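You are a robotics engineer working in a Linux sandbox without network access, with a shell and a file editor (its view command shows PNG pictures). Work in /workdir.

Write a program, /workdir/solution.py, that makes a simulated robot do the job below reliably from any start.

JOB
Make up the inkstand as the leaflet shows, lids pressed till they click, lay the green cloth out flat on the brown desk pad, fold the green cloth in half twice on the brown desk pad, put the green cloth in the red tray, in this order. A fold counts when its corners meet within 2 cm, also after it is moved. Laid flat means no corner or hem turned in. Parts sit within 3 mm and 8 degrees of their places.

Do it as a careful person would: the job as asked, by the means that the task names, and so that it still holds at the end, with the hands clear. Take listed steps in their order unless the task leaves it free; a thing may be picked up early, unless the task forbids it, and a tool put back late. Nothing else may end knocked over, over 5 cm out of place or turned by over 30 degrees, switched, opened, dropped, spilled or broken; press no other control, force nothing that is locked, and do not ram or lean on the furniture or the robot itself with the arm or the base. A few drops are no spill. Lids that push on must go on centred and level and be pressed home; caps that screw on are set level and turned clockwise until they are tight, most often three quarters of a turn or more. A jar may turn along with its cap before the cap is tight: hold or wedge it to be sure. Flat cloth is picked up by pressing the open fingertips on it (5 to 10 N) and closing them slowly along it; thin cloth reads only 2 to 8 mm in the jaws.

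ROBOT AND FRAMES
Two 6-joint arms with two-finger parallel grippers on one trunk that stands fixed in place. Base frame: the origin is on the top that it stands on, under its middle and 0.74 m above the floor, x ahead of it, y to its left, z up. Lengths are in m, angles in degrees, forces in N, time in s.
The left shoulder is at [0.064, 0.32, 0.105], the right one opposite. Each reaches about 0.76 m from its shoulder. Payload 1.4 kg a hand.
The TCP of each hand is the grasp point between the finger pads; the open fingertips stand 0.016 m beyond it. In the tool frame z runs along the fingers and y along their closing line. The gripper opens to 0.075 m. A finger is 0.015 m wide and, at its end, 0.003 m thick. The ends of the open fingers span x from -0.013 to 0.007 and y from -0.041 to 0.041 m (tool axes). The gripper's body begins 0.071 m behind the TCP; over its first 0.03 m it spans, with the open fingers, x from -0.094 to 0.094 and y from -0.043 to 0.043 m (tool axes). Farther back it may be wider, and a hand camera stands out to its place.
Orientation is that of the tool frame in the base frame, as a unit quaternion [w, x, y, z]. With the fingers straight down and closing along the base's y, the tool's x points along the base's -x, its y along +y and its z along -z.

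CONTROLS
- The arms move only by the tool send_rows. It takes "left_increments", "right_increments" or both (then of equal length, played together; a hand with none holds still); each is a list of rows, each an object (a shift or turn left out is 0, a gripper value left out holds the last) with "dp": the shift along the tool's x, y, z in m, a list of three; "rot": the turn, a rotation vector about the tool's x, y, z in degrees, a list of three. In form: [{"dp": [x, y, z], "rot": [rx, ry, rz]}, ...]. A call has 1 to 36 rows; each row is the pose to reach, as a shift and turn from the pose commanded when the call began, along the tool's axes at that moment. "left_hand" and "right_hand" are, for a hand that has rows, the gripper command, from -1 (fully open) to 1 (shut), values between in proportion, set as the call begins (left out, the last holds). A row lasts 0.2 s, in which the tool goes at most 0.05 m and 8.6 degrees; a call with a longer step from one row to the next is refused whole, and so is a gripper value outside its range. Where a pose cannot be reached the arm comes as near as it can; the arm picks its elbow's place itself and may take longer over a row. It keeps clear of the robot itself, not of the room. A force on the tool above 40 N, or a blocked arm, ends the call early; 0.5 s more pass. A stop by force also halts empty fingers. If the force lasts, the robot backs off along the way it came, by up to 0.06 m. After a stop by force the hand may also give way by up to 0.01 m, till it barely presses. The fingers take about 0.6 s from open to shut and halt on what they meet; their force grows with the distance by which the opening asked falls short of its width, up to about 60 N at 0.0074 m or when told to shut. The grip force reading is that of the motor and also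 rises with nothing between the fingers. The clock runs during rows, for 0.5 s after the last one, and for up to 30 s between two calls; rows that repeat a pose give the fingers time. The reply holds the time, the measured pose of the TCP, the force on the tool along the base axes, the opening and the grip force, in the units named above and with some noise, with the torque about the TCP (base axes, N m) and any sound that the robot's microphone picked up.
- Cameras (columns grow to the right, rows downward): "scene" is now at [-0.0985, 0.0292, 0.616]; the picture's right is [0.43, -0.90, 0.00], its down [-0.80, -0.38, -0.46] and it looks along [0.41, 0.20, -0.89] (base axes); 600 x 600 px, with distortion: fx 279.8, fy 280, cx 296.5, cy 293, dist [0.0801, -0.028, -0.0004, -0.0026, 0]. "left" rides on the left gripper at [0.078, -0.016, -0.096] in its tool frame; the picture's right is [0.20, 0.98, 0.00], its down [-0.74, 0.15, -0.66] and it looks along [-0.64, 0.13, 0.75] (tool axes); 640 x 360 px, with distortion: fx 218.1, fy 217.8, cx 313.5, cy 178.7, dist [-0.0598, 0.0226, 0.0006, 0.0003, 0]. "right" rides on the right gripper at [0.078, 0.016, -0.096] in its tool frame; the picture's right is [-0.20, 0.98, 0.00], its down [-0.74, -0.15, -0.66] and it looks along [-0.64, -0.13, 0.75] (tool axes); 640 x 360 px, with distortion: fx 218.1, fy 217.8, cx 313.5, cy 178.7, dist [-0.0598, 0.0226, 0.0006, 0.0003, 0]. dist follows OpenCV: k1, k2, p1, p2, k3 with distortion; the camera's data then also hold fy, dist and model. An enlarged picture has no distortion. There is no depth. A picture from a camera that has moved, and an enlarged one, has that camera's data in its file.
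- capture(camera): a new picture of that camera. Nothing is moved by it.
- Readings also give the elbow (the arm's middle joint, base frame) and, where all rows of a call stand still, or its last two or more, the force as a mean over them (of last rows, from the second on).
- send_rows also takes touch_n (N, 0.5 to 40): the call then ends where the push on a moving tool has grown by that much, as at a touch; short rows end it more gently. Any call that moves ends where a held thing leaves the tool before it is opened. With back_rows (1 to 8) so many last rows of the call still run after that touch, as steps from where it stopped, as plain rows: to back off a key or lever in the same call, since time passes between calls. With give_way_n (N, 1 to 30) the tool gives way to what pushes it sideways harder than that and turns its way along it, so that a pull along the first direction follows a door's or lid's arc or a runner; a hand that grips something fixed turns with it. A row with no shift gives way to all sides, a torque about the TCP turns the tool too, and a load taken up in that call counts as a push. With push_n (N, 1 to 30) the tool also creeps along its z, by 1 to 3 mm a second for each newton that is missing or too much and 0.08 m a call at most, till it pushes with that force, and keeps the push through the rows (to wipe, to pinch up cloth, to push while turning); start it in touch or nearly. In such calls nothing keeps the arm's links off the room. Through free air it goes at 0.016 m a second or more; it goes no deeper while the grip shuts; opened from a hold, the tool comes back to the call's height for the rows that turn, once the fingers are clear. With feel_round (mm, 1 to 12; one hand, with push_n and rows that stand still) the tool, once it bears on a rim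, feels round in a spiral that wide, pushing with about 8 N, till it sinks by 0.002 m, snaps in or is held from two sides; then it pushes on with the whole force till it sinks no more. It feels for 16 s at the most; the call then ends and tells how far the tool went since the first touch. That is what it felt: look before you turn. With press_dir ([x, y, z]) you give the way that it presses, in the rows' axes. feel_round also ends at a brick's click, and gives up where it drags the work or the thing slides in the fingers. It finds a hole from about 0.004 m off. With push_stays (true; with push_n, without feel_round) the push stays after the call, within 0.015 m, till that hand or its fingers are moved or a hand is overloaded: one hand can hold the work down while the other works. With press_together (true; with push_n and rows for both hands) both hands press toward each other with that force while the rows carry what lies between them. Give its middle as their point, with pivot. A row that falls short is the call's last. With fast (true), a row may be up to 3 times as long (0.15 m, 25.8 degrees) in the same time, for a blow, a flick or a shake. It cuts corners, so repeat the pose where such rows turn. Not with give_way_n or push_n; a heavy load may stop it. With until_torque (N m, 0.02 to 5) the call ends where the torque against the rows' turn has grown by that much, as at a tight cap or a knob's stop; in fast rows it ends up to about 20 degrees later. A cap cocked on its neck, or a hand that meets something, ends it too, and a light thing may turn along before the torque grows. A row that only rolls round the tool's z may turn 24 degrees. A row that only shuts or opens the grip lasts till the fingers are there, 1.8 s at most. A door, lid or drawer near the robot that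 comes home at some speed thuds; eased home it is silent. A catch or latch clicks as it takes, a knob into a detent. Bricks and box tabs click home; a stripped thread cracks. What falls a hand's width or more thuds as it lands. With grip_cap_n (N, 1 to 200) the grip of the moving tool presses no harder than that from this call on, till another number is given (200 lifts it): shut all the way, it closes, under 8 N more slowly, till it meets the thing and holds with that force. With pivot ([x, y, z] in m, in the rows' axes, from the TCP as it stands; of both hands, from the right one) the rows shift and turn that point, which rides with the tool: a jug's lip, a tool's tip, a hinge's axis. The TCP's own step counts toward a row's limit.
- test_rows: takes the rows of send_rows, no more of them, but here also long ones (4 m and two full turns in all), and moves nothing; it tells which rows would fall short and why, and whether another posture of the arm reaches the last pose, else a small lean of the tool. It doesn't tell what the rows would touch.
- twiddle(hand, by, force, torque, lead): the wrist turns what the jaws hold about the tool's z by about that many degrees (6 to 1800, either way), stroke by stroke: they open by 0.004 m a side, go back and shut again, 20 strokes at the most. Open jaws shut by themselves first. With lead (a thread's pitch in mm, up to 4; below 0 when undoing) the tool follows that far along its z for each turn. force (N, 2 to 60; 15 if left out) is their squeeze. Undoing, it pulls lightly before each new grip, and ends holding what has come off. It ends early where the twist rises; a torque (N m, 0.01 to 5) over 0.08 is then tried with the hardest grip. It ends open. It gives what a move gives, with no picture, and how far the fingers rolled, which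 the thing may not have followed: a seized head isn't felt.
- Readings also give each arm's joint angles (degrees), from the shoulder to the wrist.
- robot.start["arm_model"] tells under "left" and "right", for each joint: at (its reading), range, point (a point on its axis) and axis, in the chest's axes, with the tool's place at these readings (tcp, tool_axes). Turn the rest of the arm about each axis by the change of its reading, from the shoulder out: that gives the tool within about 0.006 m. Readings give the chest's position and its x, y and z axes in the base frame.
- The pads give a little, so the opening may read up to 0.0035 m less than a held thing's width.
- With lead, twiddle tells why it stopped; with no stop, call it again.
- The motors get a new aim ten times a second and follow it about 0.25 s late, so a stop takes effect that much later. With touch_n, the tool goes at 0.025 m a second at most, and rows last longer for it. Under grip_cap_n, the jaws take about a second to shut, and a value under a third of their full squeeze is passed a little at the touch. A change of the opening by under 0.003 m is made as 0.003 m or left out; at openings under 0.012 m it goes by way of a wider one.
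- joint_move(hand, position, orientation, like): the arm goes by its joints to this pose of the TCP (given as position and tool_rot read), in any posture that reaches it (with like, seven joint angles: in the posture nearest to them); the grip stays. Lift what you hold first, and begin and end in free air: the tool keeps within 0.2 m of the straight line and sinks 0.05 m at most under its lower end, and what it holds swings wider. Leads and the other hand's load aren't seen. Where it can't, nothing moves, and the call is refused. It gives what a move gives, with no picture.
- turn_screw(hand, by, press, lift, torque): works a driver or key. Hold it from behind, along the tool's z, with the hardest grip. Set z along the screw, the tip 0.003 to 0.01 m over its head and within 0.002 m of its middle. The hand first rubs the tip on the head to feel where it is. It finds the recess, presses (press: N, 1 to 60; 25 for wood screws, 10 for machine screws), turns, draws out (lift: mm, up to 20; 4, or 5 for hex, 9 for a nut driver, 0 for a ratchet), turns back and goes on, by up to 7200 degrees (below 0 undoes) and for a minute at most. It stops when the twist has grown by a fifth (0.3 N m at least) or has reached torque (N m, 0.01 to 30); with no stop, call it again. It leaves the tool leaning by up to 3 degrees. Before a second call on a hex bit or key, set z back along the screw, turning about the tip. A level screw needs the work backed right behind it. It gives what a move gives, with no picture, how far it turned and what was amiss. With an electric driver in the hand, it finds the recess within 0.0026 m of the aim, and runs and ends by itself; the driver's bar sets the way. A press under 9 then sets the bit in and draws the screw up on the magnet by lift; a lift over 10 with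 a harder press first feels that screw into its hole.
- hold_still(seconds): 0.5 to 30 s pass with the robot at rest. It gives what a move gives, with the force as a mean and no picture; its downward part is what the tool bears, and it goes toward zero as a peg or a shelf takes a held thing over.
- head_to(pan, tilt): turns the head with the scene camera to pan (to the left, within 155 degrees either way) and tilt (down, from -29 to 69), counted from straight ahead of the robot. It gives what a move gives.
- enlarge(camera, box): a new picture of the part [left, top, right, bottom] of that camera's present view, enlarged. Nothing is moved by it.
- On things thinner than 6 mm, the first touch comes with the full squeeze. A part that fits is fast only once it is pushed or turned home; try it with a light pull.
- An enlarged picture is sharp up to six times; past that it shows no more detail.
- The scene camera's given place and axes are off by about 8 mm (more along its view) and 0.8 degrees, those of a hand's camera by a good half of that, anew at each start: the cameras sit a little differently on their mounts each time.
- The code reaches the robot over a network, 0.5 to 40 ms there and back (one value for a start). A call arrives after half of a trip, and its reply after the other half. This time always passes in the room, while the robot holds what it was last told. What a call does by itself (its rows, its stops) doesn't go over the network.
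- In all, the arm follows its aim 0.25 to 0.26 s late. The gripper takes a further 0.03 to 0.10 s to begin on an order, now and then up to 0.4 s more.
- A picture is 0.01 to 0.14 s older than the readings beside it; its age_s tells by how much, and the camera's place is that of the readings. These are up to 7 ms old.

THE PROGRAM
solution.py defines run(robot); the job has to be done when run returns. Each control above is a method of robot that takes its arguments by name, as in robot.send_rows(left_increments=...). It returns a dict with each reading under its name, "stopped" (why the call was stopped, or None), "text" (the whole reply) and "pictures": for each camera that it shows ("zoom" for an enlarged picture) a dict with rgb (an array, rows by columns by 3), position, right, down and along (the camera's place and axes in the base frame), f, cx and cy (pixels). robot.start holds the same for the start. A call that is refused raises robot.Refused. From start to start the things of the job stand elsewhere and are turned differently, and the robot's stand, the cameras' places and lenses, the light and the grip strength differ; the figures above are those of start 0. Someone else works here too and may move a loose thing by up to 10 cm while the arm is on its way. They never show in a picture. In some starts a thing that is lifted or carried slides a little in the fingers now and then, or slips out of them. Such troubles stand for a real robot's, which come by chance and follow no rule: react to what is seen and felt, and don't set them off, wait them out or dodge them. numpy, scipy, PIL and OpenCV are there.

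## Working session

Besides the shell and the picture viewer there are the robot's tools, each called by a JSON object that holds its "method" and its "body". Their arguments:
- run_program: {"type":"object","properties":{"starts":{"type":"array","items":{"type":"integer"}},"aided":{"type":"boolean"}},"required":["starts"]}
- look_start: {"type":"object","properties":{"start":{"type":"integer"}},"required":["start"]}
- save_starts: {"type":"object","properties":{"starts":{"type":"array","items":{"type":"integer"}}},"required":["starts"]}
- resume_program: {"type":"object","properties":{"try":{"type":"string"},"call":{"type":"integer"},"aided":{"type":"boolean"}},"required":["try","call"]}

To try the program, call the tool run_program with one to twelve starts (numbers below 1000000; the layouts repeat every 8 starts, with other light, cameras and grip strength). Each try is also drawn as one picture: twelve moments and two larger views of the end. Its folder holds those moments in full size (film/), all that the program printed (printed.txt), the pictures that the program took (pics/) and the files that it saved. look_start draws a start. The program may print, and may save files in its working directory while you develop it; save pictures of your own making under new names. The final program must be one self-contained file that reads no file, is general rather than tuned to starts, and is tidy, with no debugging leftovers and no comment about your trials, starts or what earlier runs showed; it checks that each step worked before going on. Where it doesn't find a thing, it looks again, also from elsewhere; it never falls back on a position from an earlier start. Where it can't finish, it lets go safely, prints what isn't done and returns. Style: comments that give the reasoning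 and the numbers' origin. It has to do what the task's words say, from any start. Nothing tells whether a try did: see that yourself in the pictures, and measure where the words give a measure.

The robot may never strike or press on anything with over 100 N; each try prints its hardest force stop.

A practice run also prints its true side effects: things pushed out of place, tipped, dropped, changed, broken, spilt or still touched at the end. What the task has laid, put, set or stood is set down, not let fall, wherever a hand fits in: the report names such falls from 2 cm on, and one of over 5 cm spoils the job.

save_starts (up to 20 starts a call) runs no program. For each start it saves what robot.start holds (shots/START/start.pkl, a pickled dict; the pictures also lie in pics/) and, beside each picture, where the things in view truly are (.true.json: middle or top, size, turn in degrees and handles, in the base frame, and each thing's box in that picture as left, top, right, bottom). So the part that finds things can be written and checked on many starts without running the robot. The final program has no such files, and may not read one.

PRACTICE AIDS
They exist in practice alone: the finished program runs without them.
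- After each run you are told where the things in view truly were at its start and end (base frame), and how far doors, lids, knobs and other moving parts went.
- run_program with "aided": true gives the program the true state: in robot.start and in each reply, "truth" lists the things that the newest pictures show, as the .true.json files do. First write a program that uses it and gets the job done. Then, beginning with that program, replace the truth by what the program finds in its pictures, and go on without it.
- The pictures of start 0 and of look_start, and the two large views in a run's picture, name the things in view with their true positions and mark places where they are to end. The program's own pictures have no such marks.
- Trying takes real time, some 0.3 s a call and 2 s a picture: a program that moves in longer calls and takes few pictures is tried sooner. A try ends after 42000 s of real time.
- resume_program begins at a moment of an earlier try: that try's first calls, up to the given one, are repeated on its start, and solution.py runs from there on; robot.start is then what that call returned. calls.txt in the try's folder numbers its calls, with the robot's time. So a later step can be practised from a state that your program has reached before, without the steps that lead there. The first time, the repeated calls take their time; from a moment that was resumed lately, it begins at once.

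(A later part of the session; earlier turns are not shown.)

```bash
cd /workdir && cat src/m_cloth.py src/n_cloth.py
```

```text
# ------------------------------------------------------------------ cloth

CLOTH_SIDE = 0.31
CLOTH_PLAN = Plan((-0.08, -0.36), (0.50, 0.52), 0.001)
GATHER = 0.045  # the opening from which a pinch begins
NIP = 0.0004  # this opening holds a ridge of cloth with some 10 N; shut hard, the fingers mat its layers together
EMPTY = 0.0008  # half of what one layer reads between shut fingers
HEAP = 0.24 * CLOTH_SIDE ** 2  # the most that a crumpled cloth covers
STRIDE = 0.002  # between the points of an outline of the cloth


def behind_robot(rig, view, z):
    """The cells of the plan that the robot hides, or nearly hides, from its head."""
    robot = behind(view, np.r_[rig.left.posture.balls, rig.right.posture.balls, POLE[:8], FOOT_PLATE], 0.015)
    return sample(robot, view.project(at(CLOTH_PLAN.xy, z))) > 0


def cloth_in(rig, view, z, hidden):
    """The cells of the plan that show cloth in a picture.

    In any light, green is 1.26 times as high against red on grey things as on the pad, and 2 times
    on the cloth. Its sheen is grey, so grey counts where nothing but the pad could be in view.
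    """
    uv, pad = view.project(at(CLOTH_PLAN.xy, z)), rig.model['pad']
    rgb, seen = sample(blur(view.rgb, 1.0), uv) + 0.1, view.inside(uv)
    bare = (np.abs((CLOTH_PLAN.xy - pad[:2]) @ rot('z', pad[2])[:2, :2]).max(-1) < PAD_SIDE / 2 - 0.006) & seen & ~hidden
    ratio = rgb[..., 1] / rgb[..., 0]
    if bare.any() and np.percentile(ratio[bare], 3) < 0.86:
        rig.pad_colour = np.median(rgb[bare & (ratio < 1.08 * np.percentile(ratio[bare], 3))], 0)
    red, green, _ = rig.pad_colour
    sure = rgb[..., 1] > 1.40 * green / red * rgb[..., 0] + 1.5
    sheen = bare & (ratio > 1.16 * green / red) & (rgb[..., 0] < 0.8 * red)
    mask = ndimage.binary_opening(seen & (sure | sheen), iterations=1)
    return largest(ndimage.binary_closing(mask, iterations=2), sure)


class Patch:
    """The cloth as the head sees it, taken to lie at the height z."""

    def __init__(self, rig, z=0.002):
        points = None
        for _ in range(2):
            self.view = rig.look(points, 14)
            self.hidden = behind_robot(rig, self.view, z)
            mask = cloth_in(rig, self.view, z, self.hidden)
            if mask.sum() * CLOTH_PLAN.cell ** 2 < 0.03 * CLOTH_SIDE ** 2:
                raise Trouble('the cloth is not to be seen')
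            points = at(CLOTH_PLAN.xy[mask][::37], z)
        self.trace(ndimage.binary_fill_holes(mask), CLOTH_PLAN.picture(self.view, z)[0][..., 1])

    def trace(self, mask, light):
        """Find the outline, and the creases: where the shading changes by 2.5 % a millimetre."""
        self.mask, self.area = mask, mask.sum() * CLOTH_PLAN.cell ** 2
        self.middle = CLOTH_PLAN.xy[mask].mean(0)
        self.depth = ndimage.distance_transform_edt(mask) * CLOTH_PLAN.cell
        self.creased = ndimage.gaussian_gradient_magnitude(np.log(light + 5), 1.3) > 0.025
        contour = cv2.findContours(mask.astype(np.uint8), cv2.RETR_EXTERNAL, cv2.CHAIN_APPROX_NONE)[0][0]
        rim = ndimage.gaussian_filter1d(CLOTH_PLAN.place(contour[:, 0]), 1.0, axis=0, mode='wrap')
        way = np.r_[0, np.cumsum(length(np.diff(rim, axis=0)))]
        self.rim = np.stack([np.interp(np.arange(0, way[-1], STRIDE), way, part) for part in rim.T], -1)

    def stretch(self, i, j):
        """The outline from its point i on to j."""
        return np.roll(self.rim, -i, 0)[:(j - i) % len(self.rim) + 1]

    def roughness(self, i, j):
        """The creased share of the 25 mm of cloth that border a stretch of the outline."""
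        band = (self.depth > 0.006) & (self.depth < 0.025)
        near = cdist(CLOTH_PLAN.xy[band][::3], self.stretch(i, j)[::4]).min(1) < 0.025
        return self.creased[band][::3][near].mean()

    def legs(self, reach):
        n = round(reach / STRIDE)
        return np.roll(self.rim, -n, 0) - self.rim, np.roll(self.rim, n, 0) - self.rim

    def angles(self, reach):
        """The inner angle of the outline at each of its points, between legs of this length."""
        ahead, back = (np.degrees(np.arctan2(leg[:, 1], leg[:, 0])) for leg in self.legs(reach))
        return (back - ahead) % 360

    def cornerness(self, i):
        """Up to 1 for a true corner lying flat: folds are rounded, and meet a hem at any angle."""
        near, far = self.angles(0.012)[i], self.angles(0.03)[i]
        square = np.exp(-((near - 97) / 22) ** 2 - ((far - 93) / 16) ** 2)
        return max(square, 0.4 * (near < 90 and far < 90))

    def vertices(self, widest=150):
        angle = (self.angles(0.012) + self.angles(0.03)) / 2
        return np.flatnonzero((angle == ndimage.minimum_filter1d(angle, 17, mode='wrap')) & (angle < widest))

    def within(self, point, depth):
        """The nearest place that lies this far inside the outline."""
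        inside = CLOTH_PLAN.xy[self.depth >= depth]
        return inside[length(inside - point).argmin()]

    def along_hem(self, i, way, depth=0.009):
        """Places for two fingertips just inside the outline, from its point i on (way: 1 or -1)."""
        outer = self.within(self.rim[i % len(self.rim)], depth)
        ahead = np.roll(self.rim, -i, 0)[::way]
        inner = self.within(ahead[np.argmax(length(ahead - outer) > GATHER)], depth)
        return outer, outer + GATHER * unit(inner - outer)

    def bulge(self, i, way):
        """How far the next 6 cm of the outline stray from a straight line."""
        leg = np.roll(self.rim, -i, 0)[::way][3:30]
        return np.ptp(leg @ toward(heading(leg[-1] - leg[0]) + 90))

    def hems(self):
        """Stretches (doubt, i, j) of the outline that may be a hem lying open: long, straight, smooth, from a corner."""
        bends = cv2.approxPolyDP(self.rim.astype(np.float32), 0.007, True)[:, 0]
        ends, found = list(self.vertices(145)), []
        ends += [i for i in cdist(bends, self.rim).argmin(1) if length(self.rim[ends] - self.rim[i]).min() > 0.025]
        for i, j in itertools.permutations(ends, 2):
            stretch, chord = self.stretch(i, j), self.rim[j] - self.rim[i]
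            if length(chord) > 0.09 and len(stretch) * STRIDE < 1.4 * length(chord):
                crooked = np.ptp(stretch @ toward(heading(chord) + 90))
                whole = abs(length(chord) - CLOTH_SIDE) < 0.017 and crooked < 0.015 and self.area > 0.6 * CLOTH_SIDE ** 2
                found.append((-4 * whole + np.interp(length(chord), [0.09, 0.16, 0.31, 0.33, 0.36], [3.5, 2, 0, 0, 4]) + crooked / 0.02
                              + 8 * self.roughness(i, j) - 1.5 * (self.cornerness(i) + self.cornerness(j)), i, j))
        return sorted(found)

    def far_edge(self, width, slack=0.035):
        """The right and left ends of a straight edge of this width that faces away from the robot, if there is one."""
        found, corners = [], self.vertices(130)
        for i in corners:
            for j in corners:
                edge, way = self.rim[j] - self.rim[i], (j - i) % len(self.rim) * STRIDE
                if abs(length(edge) - width) < slack and way < 1.12 * length(edge) and abs(heading(edge) - 90) < 45:
                    found.append((abs(length(edge) - width), i, j))
        return self.rim[list(min(found)[1:])] if found else None

    def onto_far_edge(self, ends):
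        """Two points shifted along x onto the line that fits the far edge between them, where no hand hides it."""
        columns = np.flatnonzero(self.mask.any(0))
        edge = CLOTH_PLAN.xy[-1 - self.mask[::-1, columns].argmax(0), columns]
        edge = edge[(edge[:, 1] > ends[0, 1] + 0.04) & (edge[:, 1] < ends[1, 1] - 0.025)]
        slope, offset = stats.theilslopes(edge[:, 0], edge[:, 1])[:2]
        return np.c_[offset + slope * ends[:, 1], ends[:, 1]]

    def far_corners(self):
        return self.rim[(self.rim @ [[1, 1], [-1, 1]]).argmax(0)]

    def near_corners(self):
        return self.rim[(self.rim @ [[-1, -1], [-1, 1]]).argmax(0)]

    def in_plain_view(self, points):
        return sample(self.hidden.astype(np.float32), CLOTH_PLAN.pixel(points)) == 0

    def quadrangle(self):
        """Corners of the four straight sides that fit the outline: near left, near right, far right, far left."""
        box = cv2.boxPoints(cv2.minAreaRect(self.rim.astype(np.float32))).astype(float)
        out = unit(box - np.roll(box, 1, 0)) + unit(box - np.roll(box, -1, 0))
        corners = box[np.argsort([(heading(v) - 90) % 360 for v in out])]
        for _ in range(3):
            nearest = np.where(self.in_plain_view(self.rim), self.off_sides(corners).argmin(0), 4)
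            if np.bincount(nearest, minlength=4)[:4].min() < 5:
                break
            lines = [cv2.fitLine(self.rim[nearest == k] * 1000, cv2.DIST_L1, 0, 0.01, 0.01).ravel() for k in range(4)]
            lines = np.array([[-dy, dx, (dy * x - dx * y) / 1000] for dx, dy, x, y in lines], float)
            crossings = np.cross(np.roll(lines, 1, 0), lines)
            corners = crossings[:, :2] / crossings[:, 2:]
        return corners

    def bluntness(self):
        """By how much the outline falls short of each of those corners."""
        return cdist(self.quadrangle(), self.rim).min(1)

    def off_sides(self, corners):
        """Distances of the outline's points from each side of a polygon."""
        sides, ways = np.roll(corners, -1, 0) - corners, self.rim - corners[:, None]
        share = np.clip(np.einsum('kni,ki->kn', ways, sides) / length(sides)[:, None] ** 2, 0, 1)
        return length(ways - share[..., None] * sides[:, None])




# --------------------------------------------------------- handling cloth

SCOOP_TILT = 50  # degrees from upright, as far as the hand's body allows


def scooping(arm, flip=0.0):
    """The tilt of a hand that has scooped up an edge and turned it over by this share of half a turn.

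    The left wrist runs out of roll first, and makes up for it by leaning.
    """
    return (20 * flip, -SCOOP_TILT + 5 * flip, -135 * flip) if arm.side == 'left' else (0, SCOOP_TILT, 175 * flip)


def sole(R):
    """From the TCP to the middle of the line on which the ends of the fingers bear."""
    return R @ [np.interp(-R[2, 0], [-0.09, 0.09], [HEEL, TOE]), 0, TIP]


def standing(point, R):
    return np.asarray(point, float) - sole(R), R


def compromise(wishes, before=None, beside=None):
    """Turns (rotation vectors) away from the wished poses that give the arms room, and the poses then.

    wishes gives each arm's (point, R); the turns are kept small and near to those before.
    A single arm makes room for the other as it stands, or for the posture beside that it is to take.
    """
    idle = [beside or arm.other.posture for arm in wishes if arm.other not in wishes]
    before = np.zeros(3 * len(wishes)) if before is None else before

    @functools.lru_cache(None)
    def posture(arm, *vector):
        return Posture(arm, standing(wishes[arm][0], turn(vector) @ wishes[arm][1]))

    def postures(x):
        return [posture(arm, *vector) for arm, vector in zip(wishes, x.reshape(-1, 3))]

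    def room(x):
        both = postures(x)
        return np.concatenate([each.room for each in both] + [[Posture.apart(*both, *idle)]])

    def misfit(x):
        return np.r_[x / 40, (x - before) / 60, np.logaddexp(0, 5 * (0.8 - room(x)))]

    x, rng = descend(misfit, before), np.random.default_rng(0)
    for _ in range(12):
        if room(x).min() < 0.7:  # caught in a corner
            x = min(x, descend(misfit, before + rng.normal(0, 15, len(x))), key=lambda x: length(misfit(x)))
    if room(x).min() < 0.6: LOG('tight', [w[0] for w in wishes.values()], x.round(), np.argmin(room(x)), 'room %.2f' % room(x).min())
    if room(x).min() < 0.4:
        raise Trouble('the arms have no room')
    return x, [each.pose for each in postures(x)]


def carry(rig, routes, step=0.025, beside=None):
    """Lead the fingertips along routes of (x, y, z, yaw) and maybe a new tilt, leaning no more than the arms need."""
    routes = {arm: np.array([[*station, *arm.tilt][:7] for station in [[*arm.spot, arm.yaw], *route]], float)
              for arm, route in routes.items()}
    counts = np.max([length(np.diff(route, axis=0) / ([0.03, 0.03, 0.04] + 4 * [20])) for route in routes.values()], 0)
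    fine = [np.concatenate([np.linspace(a, b, int(n) + 2)[1:] for a, b, n in zip(route, route[1:], counts)])
            for route in routes.values()]
    turns = np.concatenate([turn_of(arm.goal[1] @ down(arm.yaw, *arm.tilt).T) for arm in routes])
    stations = []
    for points in zip(*fine):
        turns, poses = compromise({arm: (p[:3], down(*p[3:])) for arm, p in zip(routes, points)}, turns, beside)
        stations.append(poses)
    for arm, route in routes.items():
        arm.yaw, *arm.tilt = route[-1, 3:]
    return rig.travel(dict(zip(routes, zip(*stations))), step, free=False)


def carry_between(rig, way, step=0.025):
    """Lead both hands as one through stations of (x, y, z, span, turn): their middle, distance and turn from y."""
    now = wrap(heading(rig.left.spot - rig.right.spot) - 90)
    return carry(rig, {arm: [[*([x, y] + k * span / 2 * toward(turned + 90)), z, arm.yaw + turned - now,
                              *(scooping(arm, *flip) if flip else ())] for x, y, z, span, turned, *flip in way]
                       for arm, k in ((rig.left, 1), (rig.right, -1))}, step)


def shift(rig, moves, step=0.012, beside=None):
    return carry(rig, {arm: [[*(arm.spot + move), arm.yaw]] for arm, move in moves.items()}, step, beside)


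def lift_off(rig, arms):
    shift(rig, {arm: 0.05 * UP for arm in arms}, 0.02)


class Stance:
    """A way for a hand to stand on the cloth, with one open fingertip on outer and the other toward a heading.

    On spread cloth the inner finger stays (meet 1), so that the rest lies as it was seen;
    on a heap the fingers meet halfway (meet 0), or they would dig into more layers.
    """

    def __init__(self, arm, outer, direction, pitch, meet, cost):
        self.arm, self.pitch, self.meet = arm, pitch, meet
        self.spot, self.ridge = (outer + share * GATHER / 2 * toward(direction) for share in (1, 1 + meet))
        self.yaw = arm.outward(self.spot) + wrap(direction + 90 - arm.outward(self.spot), 180)
        self.inner, R = np.sign(toward(self.yaw + 90) @ toward(direction)), down(self.yaw, pitch)
        self.open = Posture(arm, standing(at(self.spot, -0.005), R), GATHER)
        self.shut = Posture(arm, standing(at(self.ridge, -0.005), R), 0.0)
        room = min(min(each.room.min(), each.apart(arm.other.posture) - 0.5) for each in (self.open, self.shut))
        self.cost = cost + (pitch / 60) ** 2 + 4 * max(0, 1.2 - room)
        if arm.side == 'left':  # folded up beside its foot, this arm mostly fails to raise a ridge
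            self.cost += np.interp(self.spot[0], [0.13, 0.2], [2, 0])


def stances_on(arm, patch, i, way):
    """Stances for pinching an end of a hem. A ridge forms most surely across a hem, least so on the bias."""
    corner = patch.angles(0.03)[i] < 150
    outer, inner = patch.along_hem(i + (0 if corner else 6 * way), way)
    along = heading(inner - outer)
    choices = [(along, patch.bulge(i, way) / 0.005), (along + 90 * way, 1.0)]
    if corner:
        across = wrap(heading(patch.along_hem(i, -way)[1] - outer) - along)
        choices[1:] = [(along + np.clip(across, -95, 95), 0.6 + patch.bulge(i, -way) / 0.01), (along + across / 2, 1.0)]
    meet = int(patch.area > HEAP)
    best = [min((Stance(arm, outer, direction, pitch, meet, cost) for pitch in range(-32, 50, 8)), key=lambda each: each.cost)
            for direction, cost in choices]
    return [each for each in best if each.cost < 3.5]


def set_down(rig, wishes, force):
    poses = dict(zip(wishes, compromise(wishes)[1]))
    for arm, pose in poses.items():
        arm.go(*pose, opening=arm.opening)
    low = compromise({arm: (at(point, 0.007), R) for arm, (point, R) in wishes.items()})[1]
    rig.travel({arm: [standing(at(point, z), R if arm.opening > 0.01 else pose[1]) for z in (0.025, 0.007)]
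                for (arm, (point, R)), pose in zip(wishes.items(), low)}, 0.015)
    for arm in wishes:
        press(arm, force)


def work_fingers(rig, arms, opening, meet, step, rest=0, cap=200):
    """Open or shut pressing fingers; meet 1 keeps the inner one still, 0 their middle.

    They go in steps, because a lower layer of cloth only follows fingers that are slow.
    """
    starts = {arm: (*arm.goal, arm.opening) for arm in arms}
    steps = max(1, int(np.ceil(max(abs(arm.opening - opening) for arm in arms) / step)))
    for share in np.arange(1, steps + 1) / steps:
        closed = {arm: share * (start[2] - opening) for arm, start in starts.items()}
        poses = {arm: [(p + meet * arm.inner * R[:, 1] * closed[arm] / 2, R)] for arm, (p, R, _) in starts.items()}
        openings = {arm: start[2] - closed[arm] for arm, start in starts.items()}
        for _ in range(3):
            try:
                rig.play(poses, openings, rest=rest, free=False, grip_cap_n=cap)
                break
            except Trouble:  # a ridge that collapses between the fingers is taken for a thing lost
                pass


def pinch(stance):
    """Press the open fingertips on the cloth, shut them on a ridge of it and raise that a little."""
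    arm = stance.arm
    arm.yaw, arm.tilt, arm.inner, arm.opening = stance.yaw, (stance.pitch, 0, 0), stance.inner, GATHER
    if not arm.rig.rehearsing: LOG('stance', arm.side, stance.spot, 'cost %.2f yaw %.0f pitch %.0f' % (stance.cost, stance.yaw, stance.pitch))
    set_down(arm.rig, {arm: (at(stance.spot, 0.08), stance.open.pose[1])}, 7)
    work_fingers(arm.rig, [arm], 0.012, stance.meet, 0.012)
    work_fingers(arm.rig, [arm], NIP, 0, 0.012, cap=15)  # so small an opening is only met by a hand at rest
    arm.move(arm.goal[0] + 0.015 * UP, step=0.004)
    if not arm.rig.rehearsing: LOG('pinched', arm.width, arm.SQ)
    check_hold([arm])


def stroke_corner(rig, corner, inward, bluntness):
    """Open a corner that a crease keeps turned over: one finger holds the cloth, the other sweeps out over it.

    The hand leans by 3 degrees, so that the sweeping finger lifts off; else it drags the cloth along.
    """
    outer = corner + (bluntness + 0.018 - GATHER) * toward(inward)
    stance = min((Stance(arm, outer, inward, pitch, 1, 0) for arm in rig.arms for pitch in range(-32, 50, 8)),
                 key=lambda each: each.cost)
    arm, R = stance.arm, turn(at(3 * toward(inward + 90), 0)) @ stance.shut.pose[1]
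    arm.yaw, *arm.tilt = *angles_of(R), 0
    arm.inner, arm.opening = stance.inner, 0.004; LOG('stroke', arm.side, corner, bluntness, stance.cost)
    set_down(rig, {arm: (at(stance.ridge, 0.04), R)}, 5)
    work_fingers(rig, [arm], bluntness + 0.03, 1, 0.01)
    lift_off(rig, [arm])


def holds(arm):
    return arm.opening < 2 * NIP and arm.width > EMPTY


def check_hold(arms):
    if not all(map(holds, arms)):
        raise Trouble('a hand does not hold the cloth')


def let_go(rig, arms, opening=0.04):
    rig.play({arm: [arm.goal] * 3 for arm in arms}, {arm: opening for arm in arms}, rest=0)
    lift_off(rig, arms)


def slide(rig, spots, pivot, goal, angle):
    """Press the hands on their spots of the cloth and draw it over the desk.

    Its point pivot comes to the goal while it turns by the angle. The hands lean from the start as
    they must at the end, and part a little, which keeps the cloth between them taut. The soft
    wrists trail; part of that is made up for, and the rest they catch up as they slowly ease off.
    """
    for arm, spot in spots.items():
        arm.yaw, arm.tilt, arm.opening = arm.outward(spot) - angle / 2, (0, 0, 0), 0.004
    places = np.linspace([*pivot, 0], [*goal, angle], 2 + int(abs(angle) / 12))
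    for where in places[[-1, 0]]:
        wishes = {arm: (placed(at(spot - pivot, 0), where), down(arm.yaw + where[2], *arm.tilt)) for arm, spot in spots.items()}
        for arm, (_, R) in zip(spots, compromise(wishes)[1]):
            arm.yaw, *arm.tilt = *angles_of(rot('z', -where[2]) @ R), 0
    set_down(rig, {arm: (at(spot, 0.04), down(arm.yaw, *arm.tilt)) for arm, spot in spots.items()}, 6); f0 = [(arm.spot - at(spots[arm], 0)) * 1000 for arm in spots]
    middle = np.mean(list(spots.values()), 0)
    carry(rig, {arm: [[*placed(at(spot - pivot + 0.003 * unit(spot - middle), arm.spot[2] - 0.001), where), arm.yaw + where[2]]
                      for where in places[1:]] for arm, spot in spots.items()}, 0.008); f1 = [np.r_[(arm.read[0] - arm.aim[0])[:2] * 1000, arm.force[2]] for arm in spots]
    lags = {arm: at(0.6 * (arm.aim[0] - arm.read[0]), 0) for arm in spots}
    shift(rig, lags, 0.002)
    shift(rig, {arm: at(-lag / 2, 0.005) for arm, lag in lags.items()}, 0.001)
    lift_off(rig, spots); LOG('   slide', *np.round(f0), '|', *np.round(f1), [np.round(arm.tilt) for arm in spots])


def scoop(rig, sides):
    """Take the cloth by its faces where it juts over the desk's edge; sides gives each hand's y of its edge.

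    The lower finger dives past the edge, reaches 25 mm under all layers, rises with them and moves a little
    way in over the desk.
    """
    width = np.ptp(list(sides.values()))  # on narrow cloth the upper fingers would meet
    opening, under = np.interp(width, [0.15, 0.18], [0.06, FULL_OPENING]), min(0.025, (width - 0.098) / 2)
    for arm in sides:
        arm.yaw, arm.tilt, arm.opening = 0.0, scooping(arm), opening
    wishes = {arm: (np.array([rig.brink + 0.02, y, 0.02]), down(0, *arm.tilt)) for arm, y in sides.items()}
    stations = {}
    for (arm, y), (_, R) in zip(sides.items(), compromise(wishes)[1]):
        arm.inner = -np.sign(R[2, 1])
        toe, slant = R @ [0.007, arm.inner * opening / 2, TIP], min(0, R[0, 2] / R[2, 2])
        stations[arm] = [([rig.brink + x + slant * min(z, 0), y + MIRROR[arm.side] * inward, z] - toe, R) for x, inward, z in
                         [(0.012, -0.018, 0.015), (0.008, -0.012, -0.026), (0.005, under, -0.033), (0.003, under, 0.004),
                          (-0.002, under, 0.004)]]
        arm.go(*stations[arm].pop(0), opening=opening)
    rig.travel({arm: way[:2] for arm, way in stations.items()}, 0.008); ims = [HANDS(rig)]
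    rig.travel({arm: way[2:] for arm, way in stations.items()}, 0.008); ims += [HANDS(rig)]
    work_fingers(rig, list(sides), 0.0, 1, 0.016, 1); ims += [HANDS(rig)]; SAVE('scoop', np.hstack(ims))
    LOG('scoop', [arm.width for arm in sides])
    check_hold(sides)


def slip_out(rig, arms):
    """Let go of scooped cloth; the lower fingers leave sideways, so that their pulls cancel."""
    for arm in arms:
        arm.inner = -np.sign(arm.goal[1][2, 1])
    work_fingers(rig, arms, 0.02, 1, 0.02, 1)
    shift(rig, {arm: at(-MIRROR[arm.side] * 0.035 * toward(arm.yaw + 90), 0.003) for arm in arms})
    lift_off(rig, arms)


def put_down(rig):
    """After a mishap, lay whatever hangs from the hands on the pad, and free them."""
    holding = [arm for arm in rig.arms if holds(arm) and arm.tips[2] > 0.04]
    withdraw(rig, [arm for arm in rig.arms if arm not in holding])
    if holding:
        move = rig.model['pad'][:2] + [0.08, -0.04] - np.mean([arm.spot[:2] for arm in holding], 0)
        with contextlib.suppress(Trouble):
            shift(rig, {arm: at(move, max(0, 0.15 - arm.spot[2])) for arm in holding}, 0.025)
        with contextlib.suppress(Trouble):
            shift(rig, {arm: (0.012 - arm.spot[2]) * UP for arm in holding}, 0.025)
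            if holding[0].opening < NIP / 2:
                slip_out(rig, holding)
        withdraw(rig, holding)


def withdraw(rig, arms):
    """Open the hands and take them aside; an arm that is in the other's way gets a second turn."""
    for arm in 2 * list(arms):
        with contextlib.suppress(Trouble):
            if arm.opening < 0.03:
                arm.grip(0.03)
        with contextlib.suppress(Trouble):
            if arm.tips[2] < 0.045:
                arm.move(arm.goal[0] + (0.06 - arm.tips[2]) * unit(UP - arm.goal[1][:, 2]))
        with contextlib.suppress(Trouble):
            step_aside(rig, [arm])
```

```bash
cd /workdir && cat src/p_fold.py; cat src/exp_loop.txt
```

```text
# ------------------------------------------- spreading, folding and stowing

HALF = CLOTH_SIDE / 2


def inspect(rig):
    step_aside(rig)
    return PATCH(rig, 'p')


def lane(rig):
    """The y along which the spread cloth keeps clear of the things on either side of the pad."""
    return rig.model['pad'][1] - 0.015


def pad_front(rig):
    return rig.model['pad'][0] + PAD_SIDE / 2


def take_far_edge(rig, width, y, jut):
    """Slide the cloth until its far edge juts over the desk's, and scoop up both ends of that edge.

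    Cloth follows a pull but not a push, so no end is moved back. An overhang droops and then cannot
    be measured, so the last pull starts from a place seen, and is nearly straight.
    Returns the distance of the hands, and how far the cloth reaches out beside the right and the left one.
    """
    patch = inspect(rig)
    ends, pulls = patch.far_edge(width), 0
    if ends is None:
        raise Trouble('the cloth shows no straight edge')
    for first in (True, False, False, False, False):
        LOG('ends', ends.ravel())
        jutting = ends[:, 0] > rig.brink + (0.002 if pulls < 2 else -0.004)
        if jutting.all():
            break
        way = heading(ends[1] - ends[0])
        spots = ends + np.outer([1, -1], toward(way)) * 0.022 + 0.05 * toward(way + 90)
        if first and abs(way - 90) > 8:
            x = max(rig.brink - 0.025, ends[:, 0].max())
        else:
            x, pulls = rig.brink + (0.012 if pulls else jut), pulls + 1
        ends[jutting, 0] = x
        slide(rig, dict(zip(rig.arms, spots)), ends.mean(0), [x, y if first else ends[:, 1].mean()], 90 - heading(ends[1] - ends[0]))
        patch = inspect(rig)
        ends = patch.far_corners()
    else:
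        raise Trouble('the cloth does not slide')
    across = CLOTH_PLAN.xy[patch.mask & (np.abs(CLOTH_PLAN.xy[..., 0] - rig.brink + 0.008) < 0.003), 1]
    scoop(rig, {rig.right: across.min(), rig.left: across.max()})
    right, left = rig.right.spot, rig.left.spot
    return length(left - right), (right[1] - across.min(), across.max() - left[1])


def lead_of_edge(rig, span):
    """How far the scooped edge reaches out beyond the fingers."""
    middle = (rig.left.spot + rig.right.spot) / 2
    rim = PATCH(rig, 'held', z=middle[2]).rim - middle[:2]
    return np.clip(np.mean([rim[np.abs(rim[:, 1] - k * (span / 2 - 0.02)) < 0.008, 0].max() for k in (1, -1)]), 0, 0.03)


def draw_in(rig, patch):
    """Pull cloth that hangs over the desk's edge back onto the pad; if it is spread, by its near side."""
    ends = patch.quadrangle()[[1, 0]]
    way = heading(ends[1] - ends[0])
    near = pad_front(rig) + 0.004 - CLOTH_SIDE
    if patch.area > 0.6 * CLOTH_SIDE ** 2 and ends[:, 0].max() > near + 0.008:
        spots = ends + np.outer([0.025, -0.04], toward(way)) + 0.06 * toward(way - 90)
        spots = dict(zip(rig.arms, [patch.within(spot, 0.015) for spot in spots]))
        return slide(rig, spots, ends.mean(0), [near, lane(rig)], 90 - way)
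    spots = [patch.within([rig.brink - 0.16, patch.middle[1] + side], 0.015) for side in (-0.11, 0.11)]
    spots = dict(zip(rig.arms, spots)) if spots[1][1] - spots[0][1] > 0.13 else {rig.right: patch.within(np.mean(spots, 0), 0.015)}
    slide(rig, spots, patch.middle, [patch.middle[0] - 0.07, lane(rig) - 0.02], 0)


def hanging_yaw(yaw):
    """The nearest yaw that both wrists can keep while the cloth hangs between them."""
    return np.clip(yaw, -30, 50)


def tauten(rig, place):
    """Lift the cloth and draw the hands apart until it pulls, or as far as a hem reaches; returns their distance.

    The pull is lost in the joints' friction, but the soft arms then trail by more than their usual 1.5 mm.
    """
    left, right = rig.left, rig.right
    least = np.clip(length(left.spot - right.spot) - 0.01, 0.085, 0.24)
    turned = wrap(heading(left.spot - right.spot) - 90)
    carry(rig, {arm: [[*arm.spot[:2], 0.12, arm.yaw],
                      [*(place + [0, -MIRROR[arm.side] * least / 2, 0]), hanging_yaw(arm.yaw - turned)]]
                for arm in rig.arms}); f0 = []
    for span in np.arange(least + 0.005, CLOTH_SIDE - 0.02, 0.01):
        carry_between(rig, [(*place, span, 0)])
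        check_hold(rig.arms)
        lag = sum(MIRROR[arm.side] * (arm.read[0] - arm.aim[0])[1] for arm in rig.arms); f0.append(round(lag * 1000, 1))
        if lag > 0.004:
            break
    if not rig.rehearsing: LOG('   tauten %.3f -> %.3f' % (least, span), f0)
    return max(least, span - 0.012)


def stances_on_hem(rig, patch, tried, turn):
    """Stances for the two hands on the ends of the likeliest hem, the farther one first.

    A hem that is turned from y by about this angle is preferred, and so is one that was not tried before.
    """
    stances, options = functools.lru_cache(None)(stances_on), []
    for doubt, i, j in patch.hems():
        if sum(option[0] < doubt for option in options) >= 12:
            break
        if patch.area > HEAP:  # what was held last lies near, and may be twisted
            doubt += np.interp(patch.rim[[i, j], 0], [rig.brink - 0.25, rig.brink - 0.19], [1, 0]).sum()
        for one, other, flipped in (((i, 1), (j, -1), 0), ((j, -1), (i, 1), 0.5)):
            turned = wrap(heading(patch.rim[one[0]] - patch.rim[other[0]]) - 90)
            if abs(turned) > 110:
                continue
            for left, right in itertools.product(stances(rig.left, patch, *one), stances(rig.right, patch, *other)):
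                again = sum(max(length(left.spot - a), length(right.spot - b)) < 0.025 for a, b in tried)
                twist = max(abs(each.yaw - turned - hanging_yaw(each.yaw - turned)) for each in (left, right))
                options.append((doubt + flipped + 2 * again + (left.cost + right.cost) / 2 + (twist / 70) ** 2
                                + ((abs(turned) - turn) / (40 if turn or patch.area < HEAP else 100)) ** 2
                                + (max(0, 1 - left.shut.apart(right.shut)) / 2) ** 2
                                + (max(0, 0.12 - length(left.ridge - right.ridge)) / 0.035) ** 2, left, right))
    for c, left, right in sorted(options, key=lambda option: option[0])[:12]:
        tried.append((left.spot, right.spot))
        both = (left, right) if left.spot[0] > right.spot[0] + 0.1 else (right, left)
        LOG('option', left.spot.round(3), right.spot.round(3), '%.1f %.1f %.1f = %.1f' % (left.cost, right.cost, left.shut.apart(right.shut), c))
        if rig.can_do(lambda: pull_open(rig, *both)):
            return both
    raise Trouble('the hands cannot get at the cloth')


def make_room(rig, first, second):
    """Lean the hand that has pinched away from where the other will, and draw it back no more than it must."""
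    nearest = min(second.open, second.shut, key=first.shut.apart)
    for back in np.arange(0, 0.1, 0.015):
        move = at(back * unit(first.ridge - second.ridge), back / 3)
        with contextlib.suppress(Trouble):
            wish = (first.arm.spot + move, down(first.yaw, first.pitch))
            if length(compromise({first.arm: wish}, beside=nearest)[0]) < 45:
                break
    else:
        raise Trouble('the hands are in each other\'s way')
    shift(rig, {first.arm: move}, beside=nearest)


def pull_open(rig, first, second):
    """Pinch both ends of a hem, hang the cloth over the desk's edge and drag it in, which smooths its far half."""
    pinch(first)
    make_room(rig, first, second)
    pinch(second)
    y = lane(rig) - 0.015
    span = tauten(rig, np.array([rig.brink - 0.06, y, 0.32]))
    way = [(0.035, 0.28), (0.04, 0.12), (-0.04, 0.04), (-0.20, 0.04), (-0.24, 0.08), (-0.285, 0.02)]
    carry_between(rig, [(rig.brink + x, y, z, span, 0) for x, z in way])
    let_go(rig, rig.arms)


def iron(rig, y, span):
    """Lift the scooped cloth, let its free hem down beyond the desk's edge, and begin to drag it in.

    The face that lay up then rubs on the desk, which opens what was turned over onto it.
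    """
    way = [(0, 0.05), (-0.03, 0.20), (0.012, 0.31), (0.04, 0.295), (0.03, 0.25)]
    carry_between(rig, [(rig.brink + x, y, z, span, 0) for x, z in way])
    carry_between(rig, [(pad_front(rig) - 0.068, y, 0.25, span, 0)], step=0.015)


def hang_out(rig, width):
    """Lift the cloth by its far corners until the near ones fall open, and lay it down outward.

    The hem must trail as it lands, or it tucks under; so the cloth is laid too far out, to be drawn in next.
    """
    y, near, far = lane(rig), FOOT['left'][0] + 0.14, rig.brink + 0.05  # no nearer can the left hand be held that high
    span, _ = take_far_edge(rig, width, y, 0.016)
    iron(rig, y, span)
    carry_between(rig, [(near + 0.03, y, 0.26, span, 0), (near, y, 0.325, span, 0)], step=0.015)
    rig.robot.hold_still(seconds=1.5); SEE(rig, 'hang', HB - [0.15, 0, 0])
    way = [(near, 0.295), (near + 0.08, 0.262), (far - 0.025, 0.045), (far, 0.008)]
    carry_between(rig, [(x, y, z, span, 0) for x, z in way], step=0.015)
    check_hold(rig.arms)
    slip_out(rig, rig.arms)


def is_oblong(patch, along_x, along_y, slack):
    """Whether the outline, as far as it is in view, has four straight sides of these lengths and sharp corners."""
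    q = patch.quadrangle()
    seen = patch.in_plain_view(q)
    off = (length(q - np.roll(q, -1, 0)) - [along_y, along_x] * 2) * np.where(seen & np.roll(seen, -1), 1, 0.6)
    blunt = patch.bluntness()[seen].max()
    ragged = patch.off_sides(q).min(0)[patch.in_plain_view(patch.rim)].max()
    LOG('oblong off', (off * 1000).round(), 'blunt', (patch.bluntness() * 1000).round(), 'ragged %.0f' % (ragged * 1000), 'skew %.1f' % wrap(heading(q[0] + q[3] - q[1] - q[2]) - heading(q[2] + q[3] - q[0] - q[1]) - 90), q.mean(0))
    return max(np.ptp(off) / 1.7, abs(off.mean()), blunt, ragged) < slack


def layers_meet(patch):
    """Whether the layers lie neatly at the near right corner: no edge or hump shows more than 12 mm inside."""
    near = length(CLOTH_PLAN.xy - patch.near_corners()[0]) < 0.06
    LOG('layers', [(patch.creased & near & (patch.depth > d)).sum() for d in (0.009, 0.012, 0.015, 0.02)])
    return (patch.creased & near & (patch.depth > 0.012)).sum() < 120  # cells; an edge is three wide


def spread_out(rig):
    """Work on the cloth, whatever its state, until it lies flat on the pad.

    There the left shoulder hides one corner, so that one is judged before the cloth is drawn in.
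    """
    tried, hung, blunt, unstroked = [], 0, np.inf, []
    for slack in np.r_[[0.01] * 16, np.linspace(0.01, 0.018, 34)]:  # wavy hems stray by up to 8 mm
        earlier, blunt = blunt, np.inf
        try:
            patch = inspect(rig); MARK(rig, 'spread%d' % _calls[0])
            width, corner, ears = 0, np.inf, []
            if patch.area > 0.6 * CLOTH_SIDE ** 2:
                edge, q, short = patch.far_edge(CLOTH_SIDE, 0.08), patch.quadrangle(), patch.bluntness()
                width, corner = 0 if edge is None else length(edge[1] - edge[0]), min(earlier, short[0])
                ears = [k for k in unstroked if slack < short[k] < 0.03 and patch.in_plain_view(q)[k]
                        and q[k, 0] < rig.brink - 0.01 and length(q[k] - q[k ^ 1]) > CLOTH_SIDE - 0.02]
            flat = corner < slack and is_oblong(patch, CLOTH_SIDE, CLOTH_SIDE, slack); LOG('corner %.3f width %.3f' % (corner, width))
            if flat and patch.far_corners()[:, 0].mean() < pad_front(rig) + 0.015:
                return
            if patch.middle[1] < rig.model['pad'][1] - PAD_SIDE / 2 + 0.03:
                fetch_back(rig, patch)
            elif ears:
                unstroked.remove(ears[0])
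                stroke_corner(rig, q[ears[0]], heading(patch.middle - q[ears[0]]), short[ears[0]])
                blunt = corner
            elif flat or (patch.rim[:, 0] > rig.brink - 0.003).sum() * STRIDE > (0.06 if width else 0.02):
                draw_in(rig, patch)
                blunt = corner
            elif width and hung < (2 if width > CLOTH_SIDE - 0.008 else 1):
                hung, unstroked = hung + 1, [0, 1, 2, 3]
                hang_out(rig, width)
            elif patch.area < HEAP and patch.middle[0] < rig.brink - 0.2:  # too near for the left hand
                slide(rig, {rig.right: patch.middle}, patch.middle, [rig.brink - 0.14, lane(rig) - 0.02], 0)
            else:
                # A strip that is turned in along one side stays so until the cloth is hung by a side.
                turned, hung, unstroked = 90 if hung and width < CLOTH_SIDE - 0.008 else 0, 0, [2, 3]
                both = stances_on_hem(rig, patch, tried, turned); SHOWP(patch, 'q', [s.spot for s in both])
                pull_open(rig, *both)
        except MISHAPS as trouble:
            LOG('TROUBLE', trouble, WHERE(trouble))
            put_down(rig)
    raise Trouble('the cloth does not come to lie flat')


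def fetch_back(rig, patch):
    """Lift the cloth from where it lies beside the pad, as in the tray, and lower it onto the pad."""
    outer = patch.within(patch.middle, 0.6 * patch.depth.max())
    pinch(min((Stance(rig.right, outer - GATHER / 2 * toward(way), way, pitch, 0, 0)
               for way in (0, 90) for pitch in range(-16, 50, 8)), key=lambda each: each.cost))
    shift(rig, {rig.right: 0.27 * UP}, 0.025)
    put_down(rig)


def fold_once(rig):
    """Fold the flat cloth in half.

    Hung over the desk's edge and dragged in, its free half comes to lie smooth; the held edge is then
    brought out again to where the free one is seen, so the fingers let go just as they took hold.
    """
    y = lane(rig)
    span, beside = take_far_edge(rig, CLOTH_SIDE, y, 0.016)
    lead = lead_of_edge(rig, span); LOG('lead', lead, span, beside)
    iron(rig, y, span)
    carry_between(rig, [(pad_front(rig) - back, y, z, span, 0) for back, z in [(0.145, 0.16), (0.125, 0.055)]], step=0.015)
    check_hold(rig.arms)
    ends = PATCH(rig, 'half').far_edge(CLOTH_SIDE - 0.015)
    LOG('half', None if ends is None else ends.ravel())
    if ends is None:
        raise Trouble('the lower half does not lie smooth')
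    turned = heading(ends[1] - ends[0]) - 90
    ends[0] = ends[1] - max(length(ends[1] - ends[0]), CLOTH_SIDE - 0.004) * toward(turned + 90)  # a finger may hide this end
    aside = (beside[0] - beside[1]) / 2
    carry_between(rig, [(*placed([-0.045 - lead, aside, 0.026], [*ends.mean(0), turned]), span + 0.003, turned)], step=0.01)
    ends = PATCH(rig, 'again').onto_far_edge(ends); LOG('again', ends.ravel())  # the lower half creeps along with the upper
    turned = heading(ends[1] - ends[0]) - 90
    way = [(0, 0.026), (0.007, 0.008)]  # the held edge recedes by 4 mm as it falls, and the lower creeps on by 3
    carry_between(rig, [(*placed([x - lead, aside, z], [*ends.mean(0), turned]), span + 0.003, turned) for x, z in way], step=0.01)
    rig.look(); CLOTH('down')
    slip_out(rig, rig.arms)
    patch = inspect(rig)
    if not is_oblong(patch, HALF, CLOTH_SIDE, 0.015):
        raise Trouble('the corners of the first fold do not meet')
    return patch


def turn_round(rig, patch, reach, angle, goal):
    """Give the folded cloth a quarter turn, the hands pressing on two spots that lie at reach from its middle."""
    q = patch.quadrangle()
    middle, turned = q.mean(0), heading(q[0] + q[3] - q[1] - q[2]) - 90
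    spots = placed(at(np.outer([-1, 1], reach), 0), [*middle, turned])[:, :2]
    slide(rig, dict(zip(rig.arms, spots)), middle, goal, angle - turned)


def fold_again(rig):
    """Fold the doubled cloth, whose open side is on the right, by turning its far half over onto the near one.

    Its layers would shift if it hung free, so the near half stays down; it is only dragged out to where
    the left hand can reach it.
    """
    if not layers_meet(inspect(rig)):
        raise Trouble('the corners of the first fold do not meet')
    y = lane(rig) - 0.075
    span, beside = take_far_edge(rig, HALF, y, 0.02)
    lead = lead_of_edge(rig, span); LOG('lead', lead, span, beside)
    carry_between(rig, [(rig.brink + 0.01, y, 0.05, span, 0, 0), (rig.brink + 0.04, y, 0.11, span, 0, 0.4)], step=0.012)
    x, y = Patch(rig).near_corners().mean(0); CLOTH('dragged')
    arch = [(0.195, 0.08, 0.55), (0.14, 0.065, 0.7), (0.085, 0.05, 0.85)]
    carry_between(rig, [(x + out, y, z, span, 0, flip) for out, z, flip in arch], step=0.012)
    check_hold(rig.arms)
    ends = PATCH(rig, 'half').near_corners(); LOG('near', ends.ravel())
    turned = heading(ends[1] - ends[0]) - 90 - 3  # the left hand leans, so its end lands 7 mm farther on
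    goal = placed([lead + 0.002, beside[0] + span / 2, 0], [*ends[0], turned])[:2]
    arch = [(0.025, 0.025, 1), (0, 0.009, 1)]
    carry_between(rig, [(*(goal + out * toward(turned)), z, span, turned, flip) for out, z, flip in arch], step=0.012)
    rig.look(); CLOTH('down')
    slip_out(rig, rig.arms)
    patch = inspect(rig); SPREAD('fold2')
    if not (layers_meet(patch) & is_oblong(patch, HALF, HALF, 0.014)):
        raise Trouble('the corners of the second fold do not meet')
    return patch


def stow(rig):
    """Carry the folded cloth to the tray by an open side, so that its corners stay clamped together."""
    y = lane(rig) - 0.05
    span, _ = take_far_edge(rig, HALF, y, 0.024)
    carry_between(rig, [(rig.brink - 0.04, y, 0.19, span, 0)])
    tray = find_tray(rig)
    for _ in range(3):  # the tray may have been moved meanwhile
        carry_between(rig, [(*placed([-0.085, 0, 0.19], tray), span, tray[2])])
        before, tray = tray, find_tray(rig); SAVE('tray', rig.look().rgb)
        if length(tray[:2] - before[:2]) < 0.02:
            break
    way = [(-0.085, 0.155), (-0.025, 0.12), (0.055, 0.035), (0.08, 0.016)]
    carry_between(rig, [(*placed([x, 0, z], before), span, before[2]) for x, z in way], step=0.015)
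    check_hold(rig.arms)
    slip_out(rig, rig.arms)
    step_aside(rig)
    patch = PATCH(rig, 'end', z=0.012); SPREAD('end')
    inside = np.abs((patch.rim - before[:2]) @ rot('z', before[2])[:2, :2]).max() < 0.125
    if not (is_oblong(patch, HALF, HALF, 0.025) and inside):
        raise Trouble('the cloth does not lie folded in the tray')


# ---------------------------------------------------------------- the job

def do_job(rig, steps):
    """Do the steps in their order, and keep in steps those that are still to do."""
    calibrate(rig); LOG('pad', rig.model['pad']); MARK(rig, 'cal')
    Inkstand(rig).make_up()
    cloth_steps = steps[1:]
    rig.brink = find_brink(rig); LOG('pad', rig.model['pad'], rig.brink); MARK(rig, 'ink')
    for tries_left in range(4, -1, -1):
        try:
            steps[:] = cloth_steps
            find_tray(rig)
            spread_out(rig); MARK(rig, 'flat%d' % tries_left)
            steps.pop(0)
            turn_round(rig, fold_once(rig), [0, 0.11], -90, [rig.brink - 0.19, lane(rig) - 0.03]); MARK(rig, 'turned%d' % tries_left)
            turn_round(rig, fold_again(rig), [0.044, 0.044], 90, [rig.brink - 0.13, lane(rig) - 0.04]); MARK(rig, 'square%d' % tries_left)
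            steps.pop(0)
            stow(rig)
            steps.pop(0)
            return
        except MISHAPS as trouble:
            LOG('TROUBLE', trouble, WHERE(trouble))
            if not tries_left:
                raise
            put_down(rig)


def main(robot):
    rig = Rig(Spy(robot))
    steps = ['make up the inkstand', 'lay the cloth out flat', 'fold the cloth twice', 'put the cloth in the tray']
    try:
        do_job(rig, steps)
    except MISHAPS as trouble:
        print('Not done: %s (%s).' % (', '.join(steps), trouble))
        put_down(rig) if rig.brink else withdraw(rig, rig.arms)
_stow = stow
def stow(rig):
    _stow(rig); LOG('DONE')
    if _t[0] < CAP[0] - 450: raise Trouble('once more')
```

```bash
cd /workdir && grep -h -A1 "leant" runs/101_start*/log.txt | cut -c1-330 | head -50; grep -l "leant" runs/*/log.txt | wc -l; cat tools/c.py | head -30; cat tools/lib.py
```

```text
[618 1088s]    >> send_rows ['the left upper arm leant on something, up to 18 N', 'stopped in row 3 (left hand): the arm was blocked; the commanded pose is now the measured one']
[618 1088s]    POSES [[0.2477, 0.2265, 0.049], [0.323, 0.849, 0.409, 0.083], 0.02, [0.2453, 0.0567, 0.0495], [-0.421, 0.905, -0.058, 0.004], 0.0198]
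14
"""c.py run_start from to [exclude]: compact log"""
import sys, re
a, b = int(sys.argv[2]), int(sys.argv[3]); last = None
for l in open('/workdir/runs/%s/log.txt' % sys.argv[1]):
    m = re.match(r'\[(\d+) (\d+)s\] (.*)', l)
    if not m or not a <= int(m[1]) <= b or re.search('fit [0-9]|MARK|option' + ('|' + sys.argv[4] if len(sys.argv) > 4 else ''), l): continue
    t = m[3]
    if t.startswith('CLOTH'):
        c = re.search(r'\[\[.*\]\]', t)
        if c[0] == last: continue
        last = c[0]; t = t[6:c.start()] + ' '.join('(%d,%d,%d)' % tuple(round(1000 * v) for v in p) for p in eval(c[0])) + t[c.end():].replace(' {}', '')
    print(m[1], t[:230])
import glob, os, pickle, json, sys
os.makedirs('/tmp/w', exist_ok=True); os.chdir('/tmp/w')
for f in sorted(glob.glob('/workdir/src/[a-y]_*.py')) + ['/workdir/src/dbg.py']:
    exec(compile(open(f).read(), f, 'exec'))
def loadpic(path):
    d = json.load(open(path[:-4] + '.json')); d['rgb'] = np.array(Image.open(path).convert('RGB')); return d
class Fake:
    Refused = Exception
    def __init__(s, start): s.start = start
def offline(mark):
    d = pickle.load(open('/workdir/runs/' + mark, 'rb')); rig = Rig(Fake(d['start'])); m = rig.model
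    m.slots, m.x, m.prior, m.sd, m.cov = d['model']; rig.head.__dict__ = d['head']
    for a, s in zip((rig.left, rig.right), d['arms']):
        a.aim, a.opening, a.mount, a.lens.__dict__ = s; a.read = a.aim
    return rig, d['extra']
def show(ims, cols, name='m'):
    h = max(i.shape[0] for i in ims); w = max(i.shape[1] for i in ims); rows = -(-len(ims) // cols)
    W = np.zeros((h * rows, w * cols, 3), np.uint8)
    for k, i in enumerate(ims):
        i = np.clip(i, 0, 255); i = np.dstack([i] * 3) if i.ndim == 2 else i
        W[k // cols * h:k // cols * h + i.shape[0], k % cols * w:k % cols * w + i.shape[1]] = i
    Image.fromarray(W).save('/workdir/pics/%s.png' % name)
def replayed(run, mark, back=0):
    """rig + Patch from the last head zoom taken before the mark"""
    rig, _ = offline('%s/mark_%s.pkl' % (run, mark)); d = pickle.load(open('/workdir/runs/%s/mark_%s.pkl' % (run, mark), 'rb')); rig.__dict__.update(d['more'])
    return rig, d
def patch_from(rig, path, z=0.002):
    rig.look = lambda *a: rig.adopt(View(loadpic(path)))
    return Patch(rig, z)
def patch_jpg(f):
    im = np.zeros(CLOTH_PLAN.xy.shape[:2] + (3,), np.float32); im[...] = (170, 120, 80)
    im[::-1, ::-1][30:480, 70:620] = np.array(Image.open(f))
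    marks = grown((im[..., 2] > im[..., 1] + 15) | (im[..., 1] > 175), 2)
    rgb = cv2.inpaint(im.astype(np.uint8), marks.astype(np.uint8), 2, cv2.INPAINT_TELEA).astype(np.float32)
    m = ndimage.binary_opening(rgb[..., 1] > 1.03 * rgb[..., 0] + 2, iterations=1); m = ndimage.binary_fill_holes(ndimage.binary_closing(largest(m, m), iterations=2))
    P = Patch.__new__(Patch); P.trace(m, rgb[..., 1]); P.rgb = rgb; return P
class Ghost:
    """kinematic stand-in for the robot"""
    Refused = Exception
    def __init__(s, rig): s.rig, s.start, s.t, s.least = rig, rig.robot.start, 0, 9; s.pose = {a.side: a.aim for a in rig.arms}
    def reply(s):
        r = dict(text='', stopped=None)
        for k, (p, R) in s.pose.items():
            r[k + '_position'], r[k + '_tool_rot'], r[k + '_width'], r[k + '_ft_force'], r[k + '_finger_force'] = p, np.roll(Rotation.from_matrix(R).as_quat(), 1), 0.002, [0, 0, 0], 5
        return r
    def hold_still(s, **k): return s.reply()
    def send_rows(s, **kw):
        start = dict(s.pose); n = max(len(kw.get(k + '_increments', [])) for k in start); s.t += 0.5 + 0.2 * n
        for i in range(n):
            for k, (p, R) in start.items():
                if k + '_increments' in kw: r = kw[k + '_increments'][i]; s.pose[k] = (p + R @ r['dp'], R @ turn(r['rot']))
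            P = [Posture(a, a.truly(s.pose[a.side])) for a in s.rig.arms]
            v = np.r_[P[0].room, P[1].room, P[0].apart(P[1])]
            if v.min() < s.least:
                import traceback; s.least = v.min(); s.where = ([x.name for x in traceback.extract_stack()][2:-2], i, n, int(v.argmin()))
        return s.reply()
def ghostly(run):
    global SHOWP, SEE, HANDS, SAVE
    rig, d = replayed(run, 'cal'); rig.robot = Ghost(rig); rig.look = lambda *a: None
    SHOWP = SEE = SAVE = lambda *a: None; HANDS = lambda rig: np.zeros((2, 2))
    return rig
```

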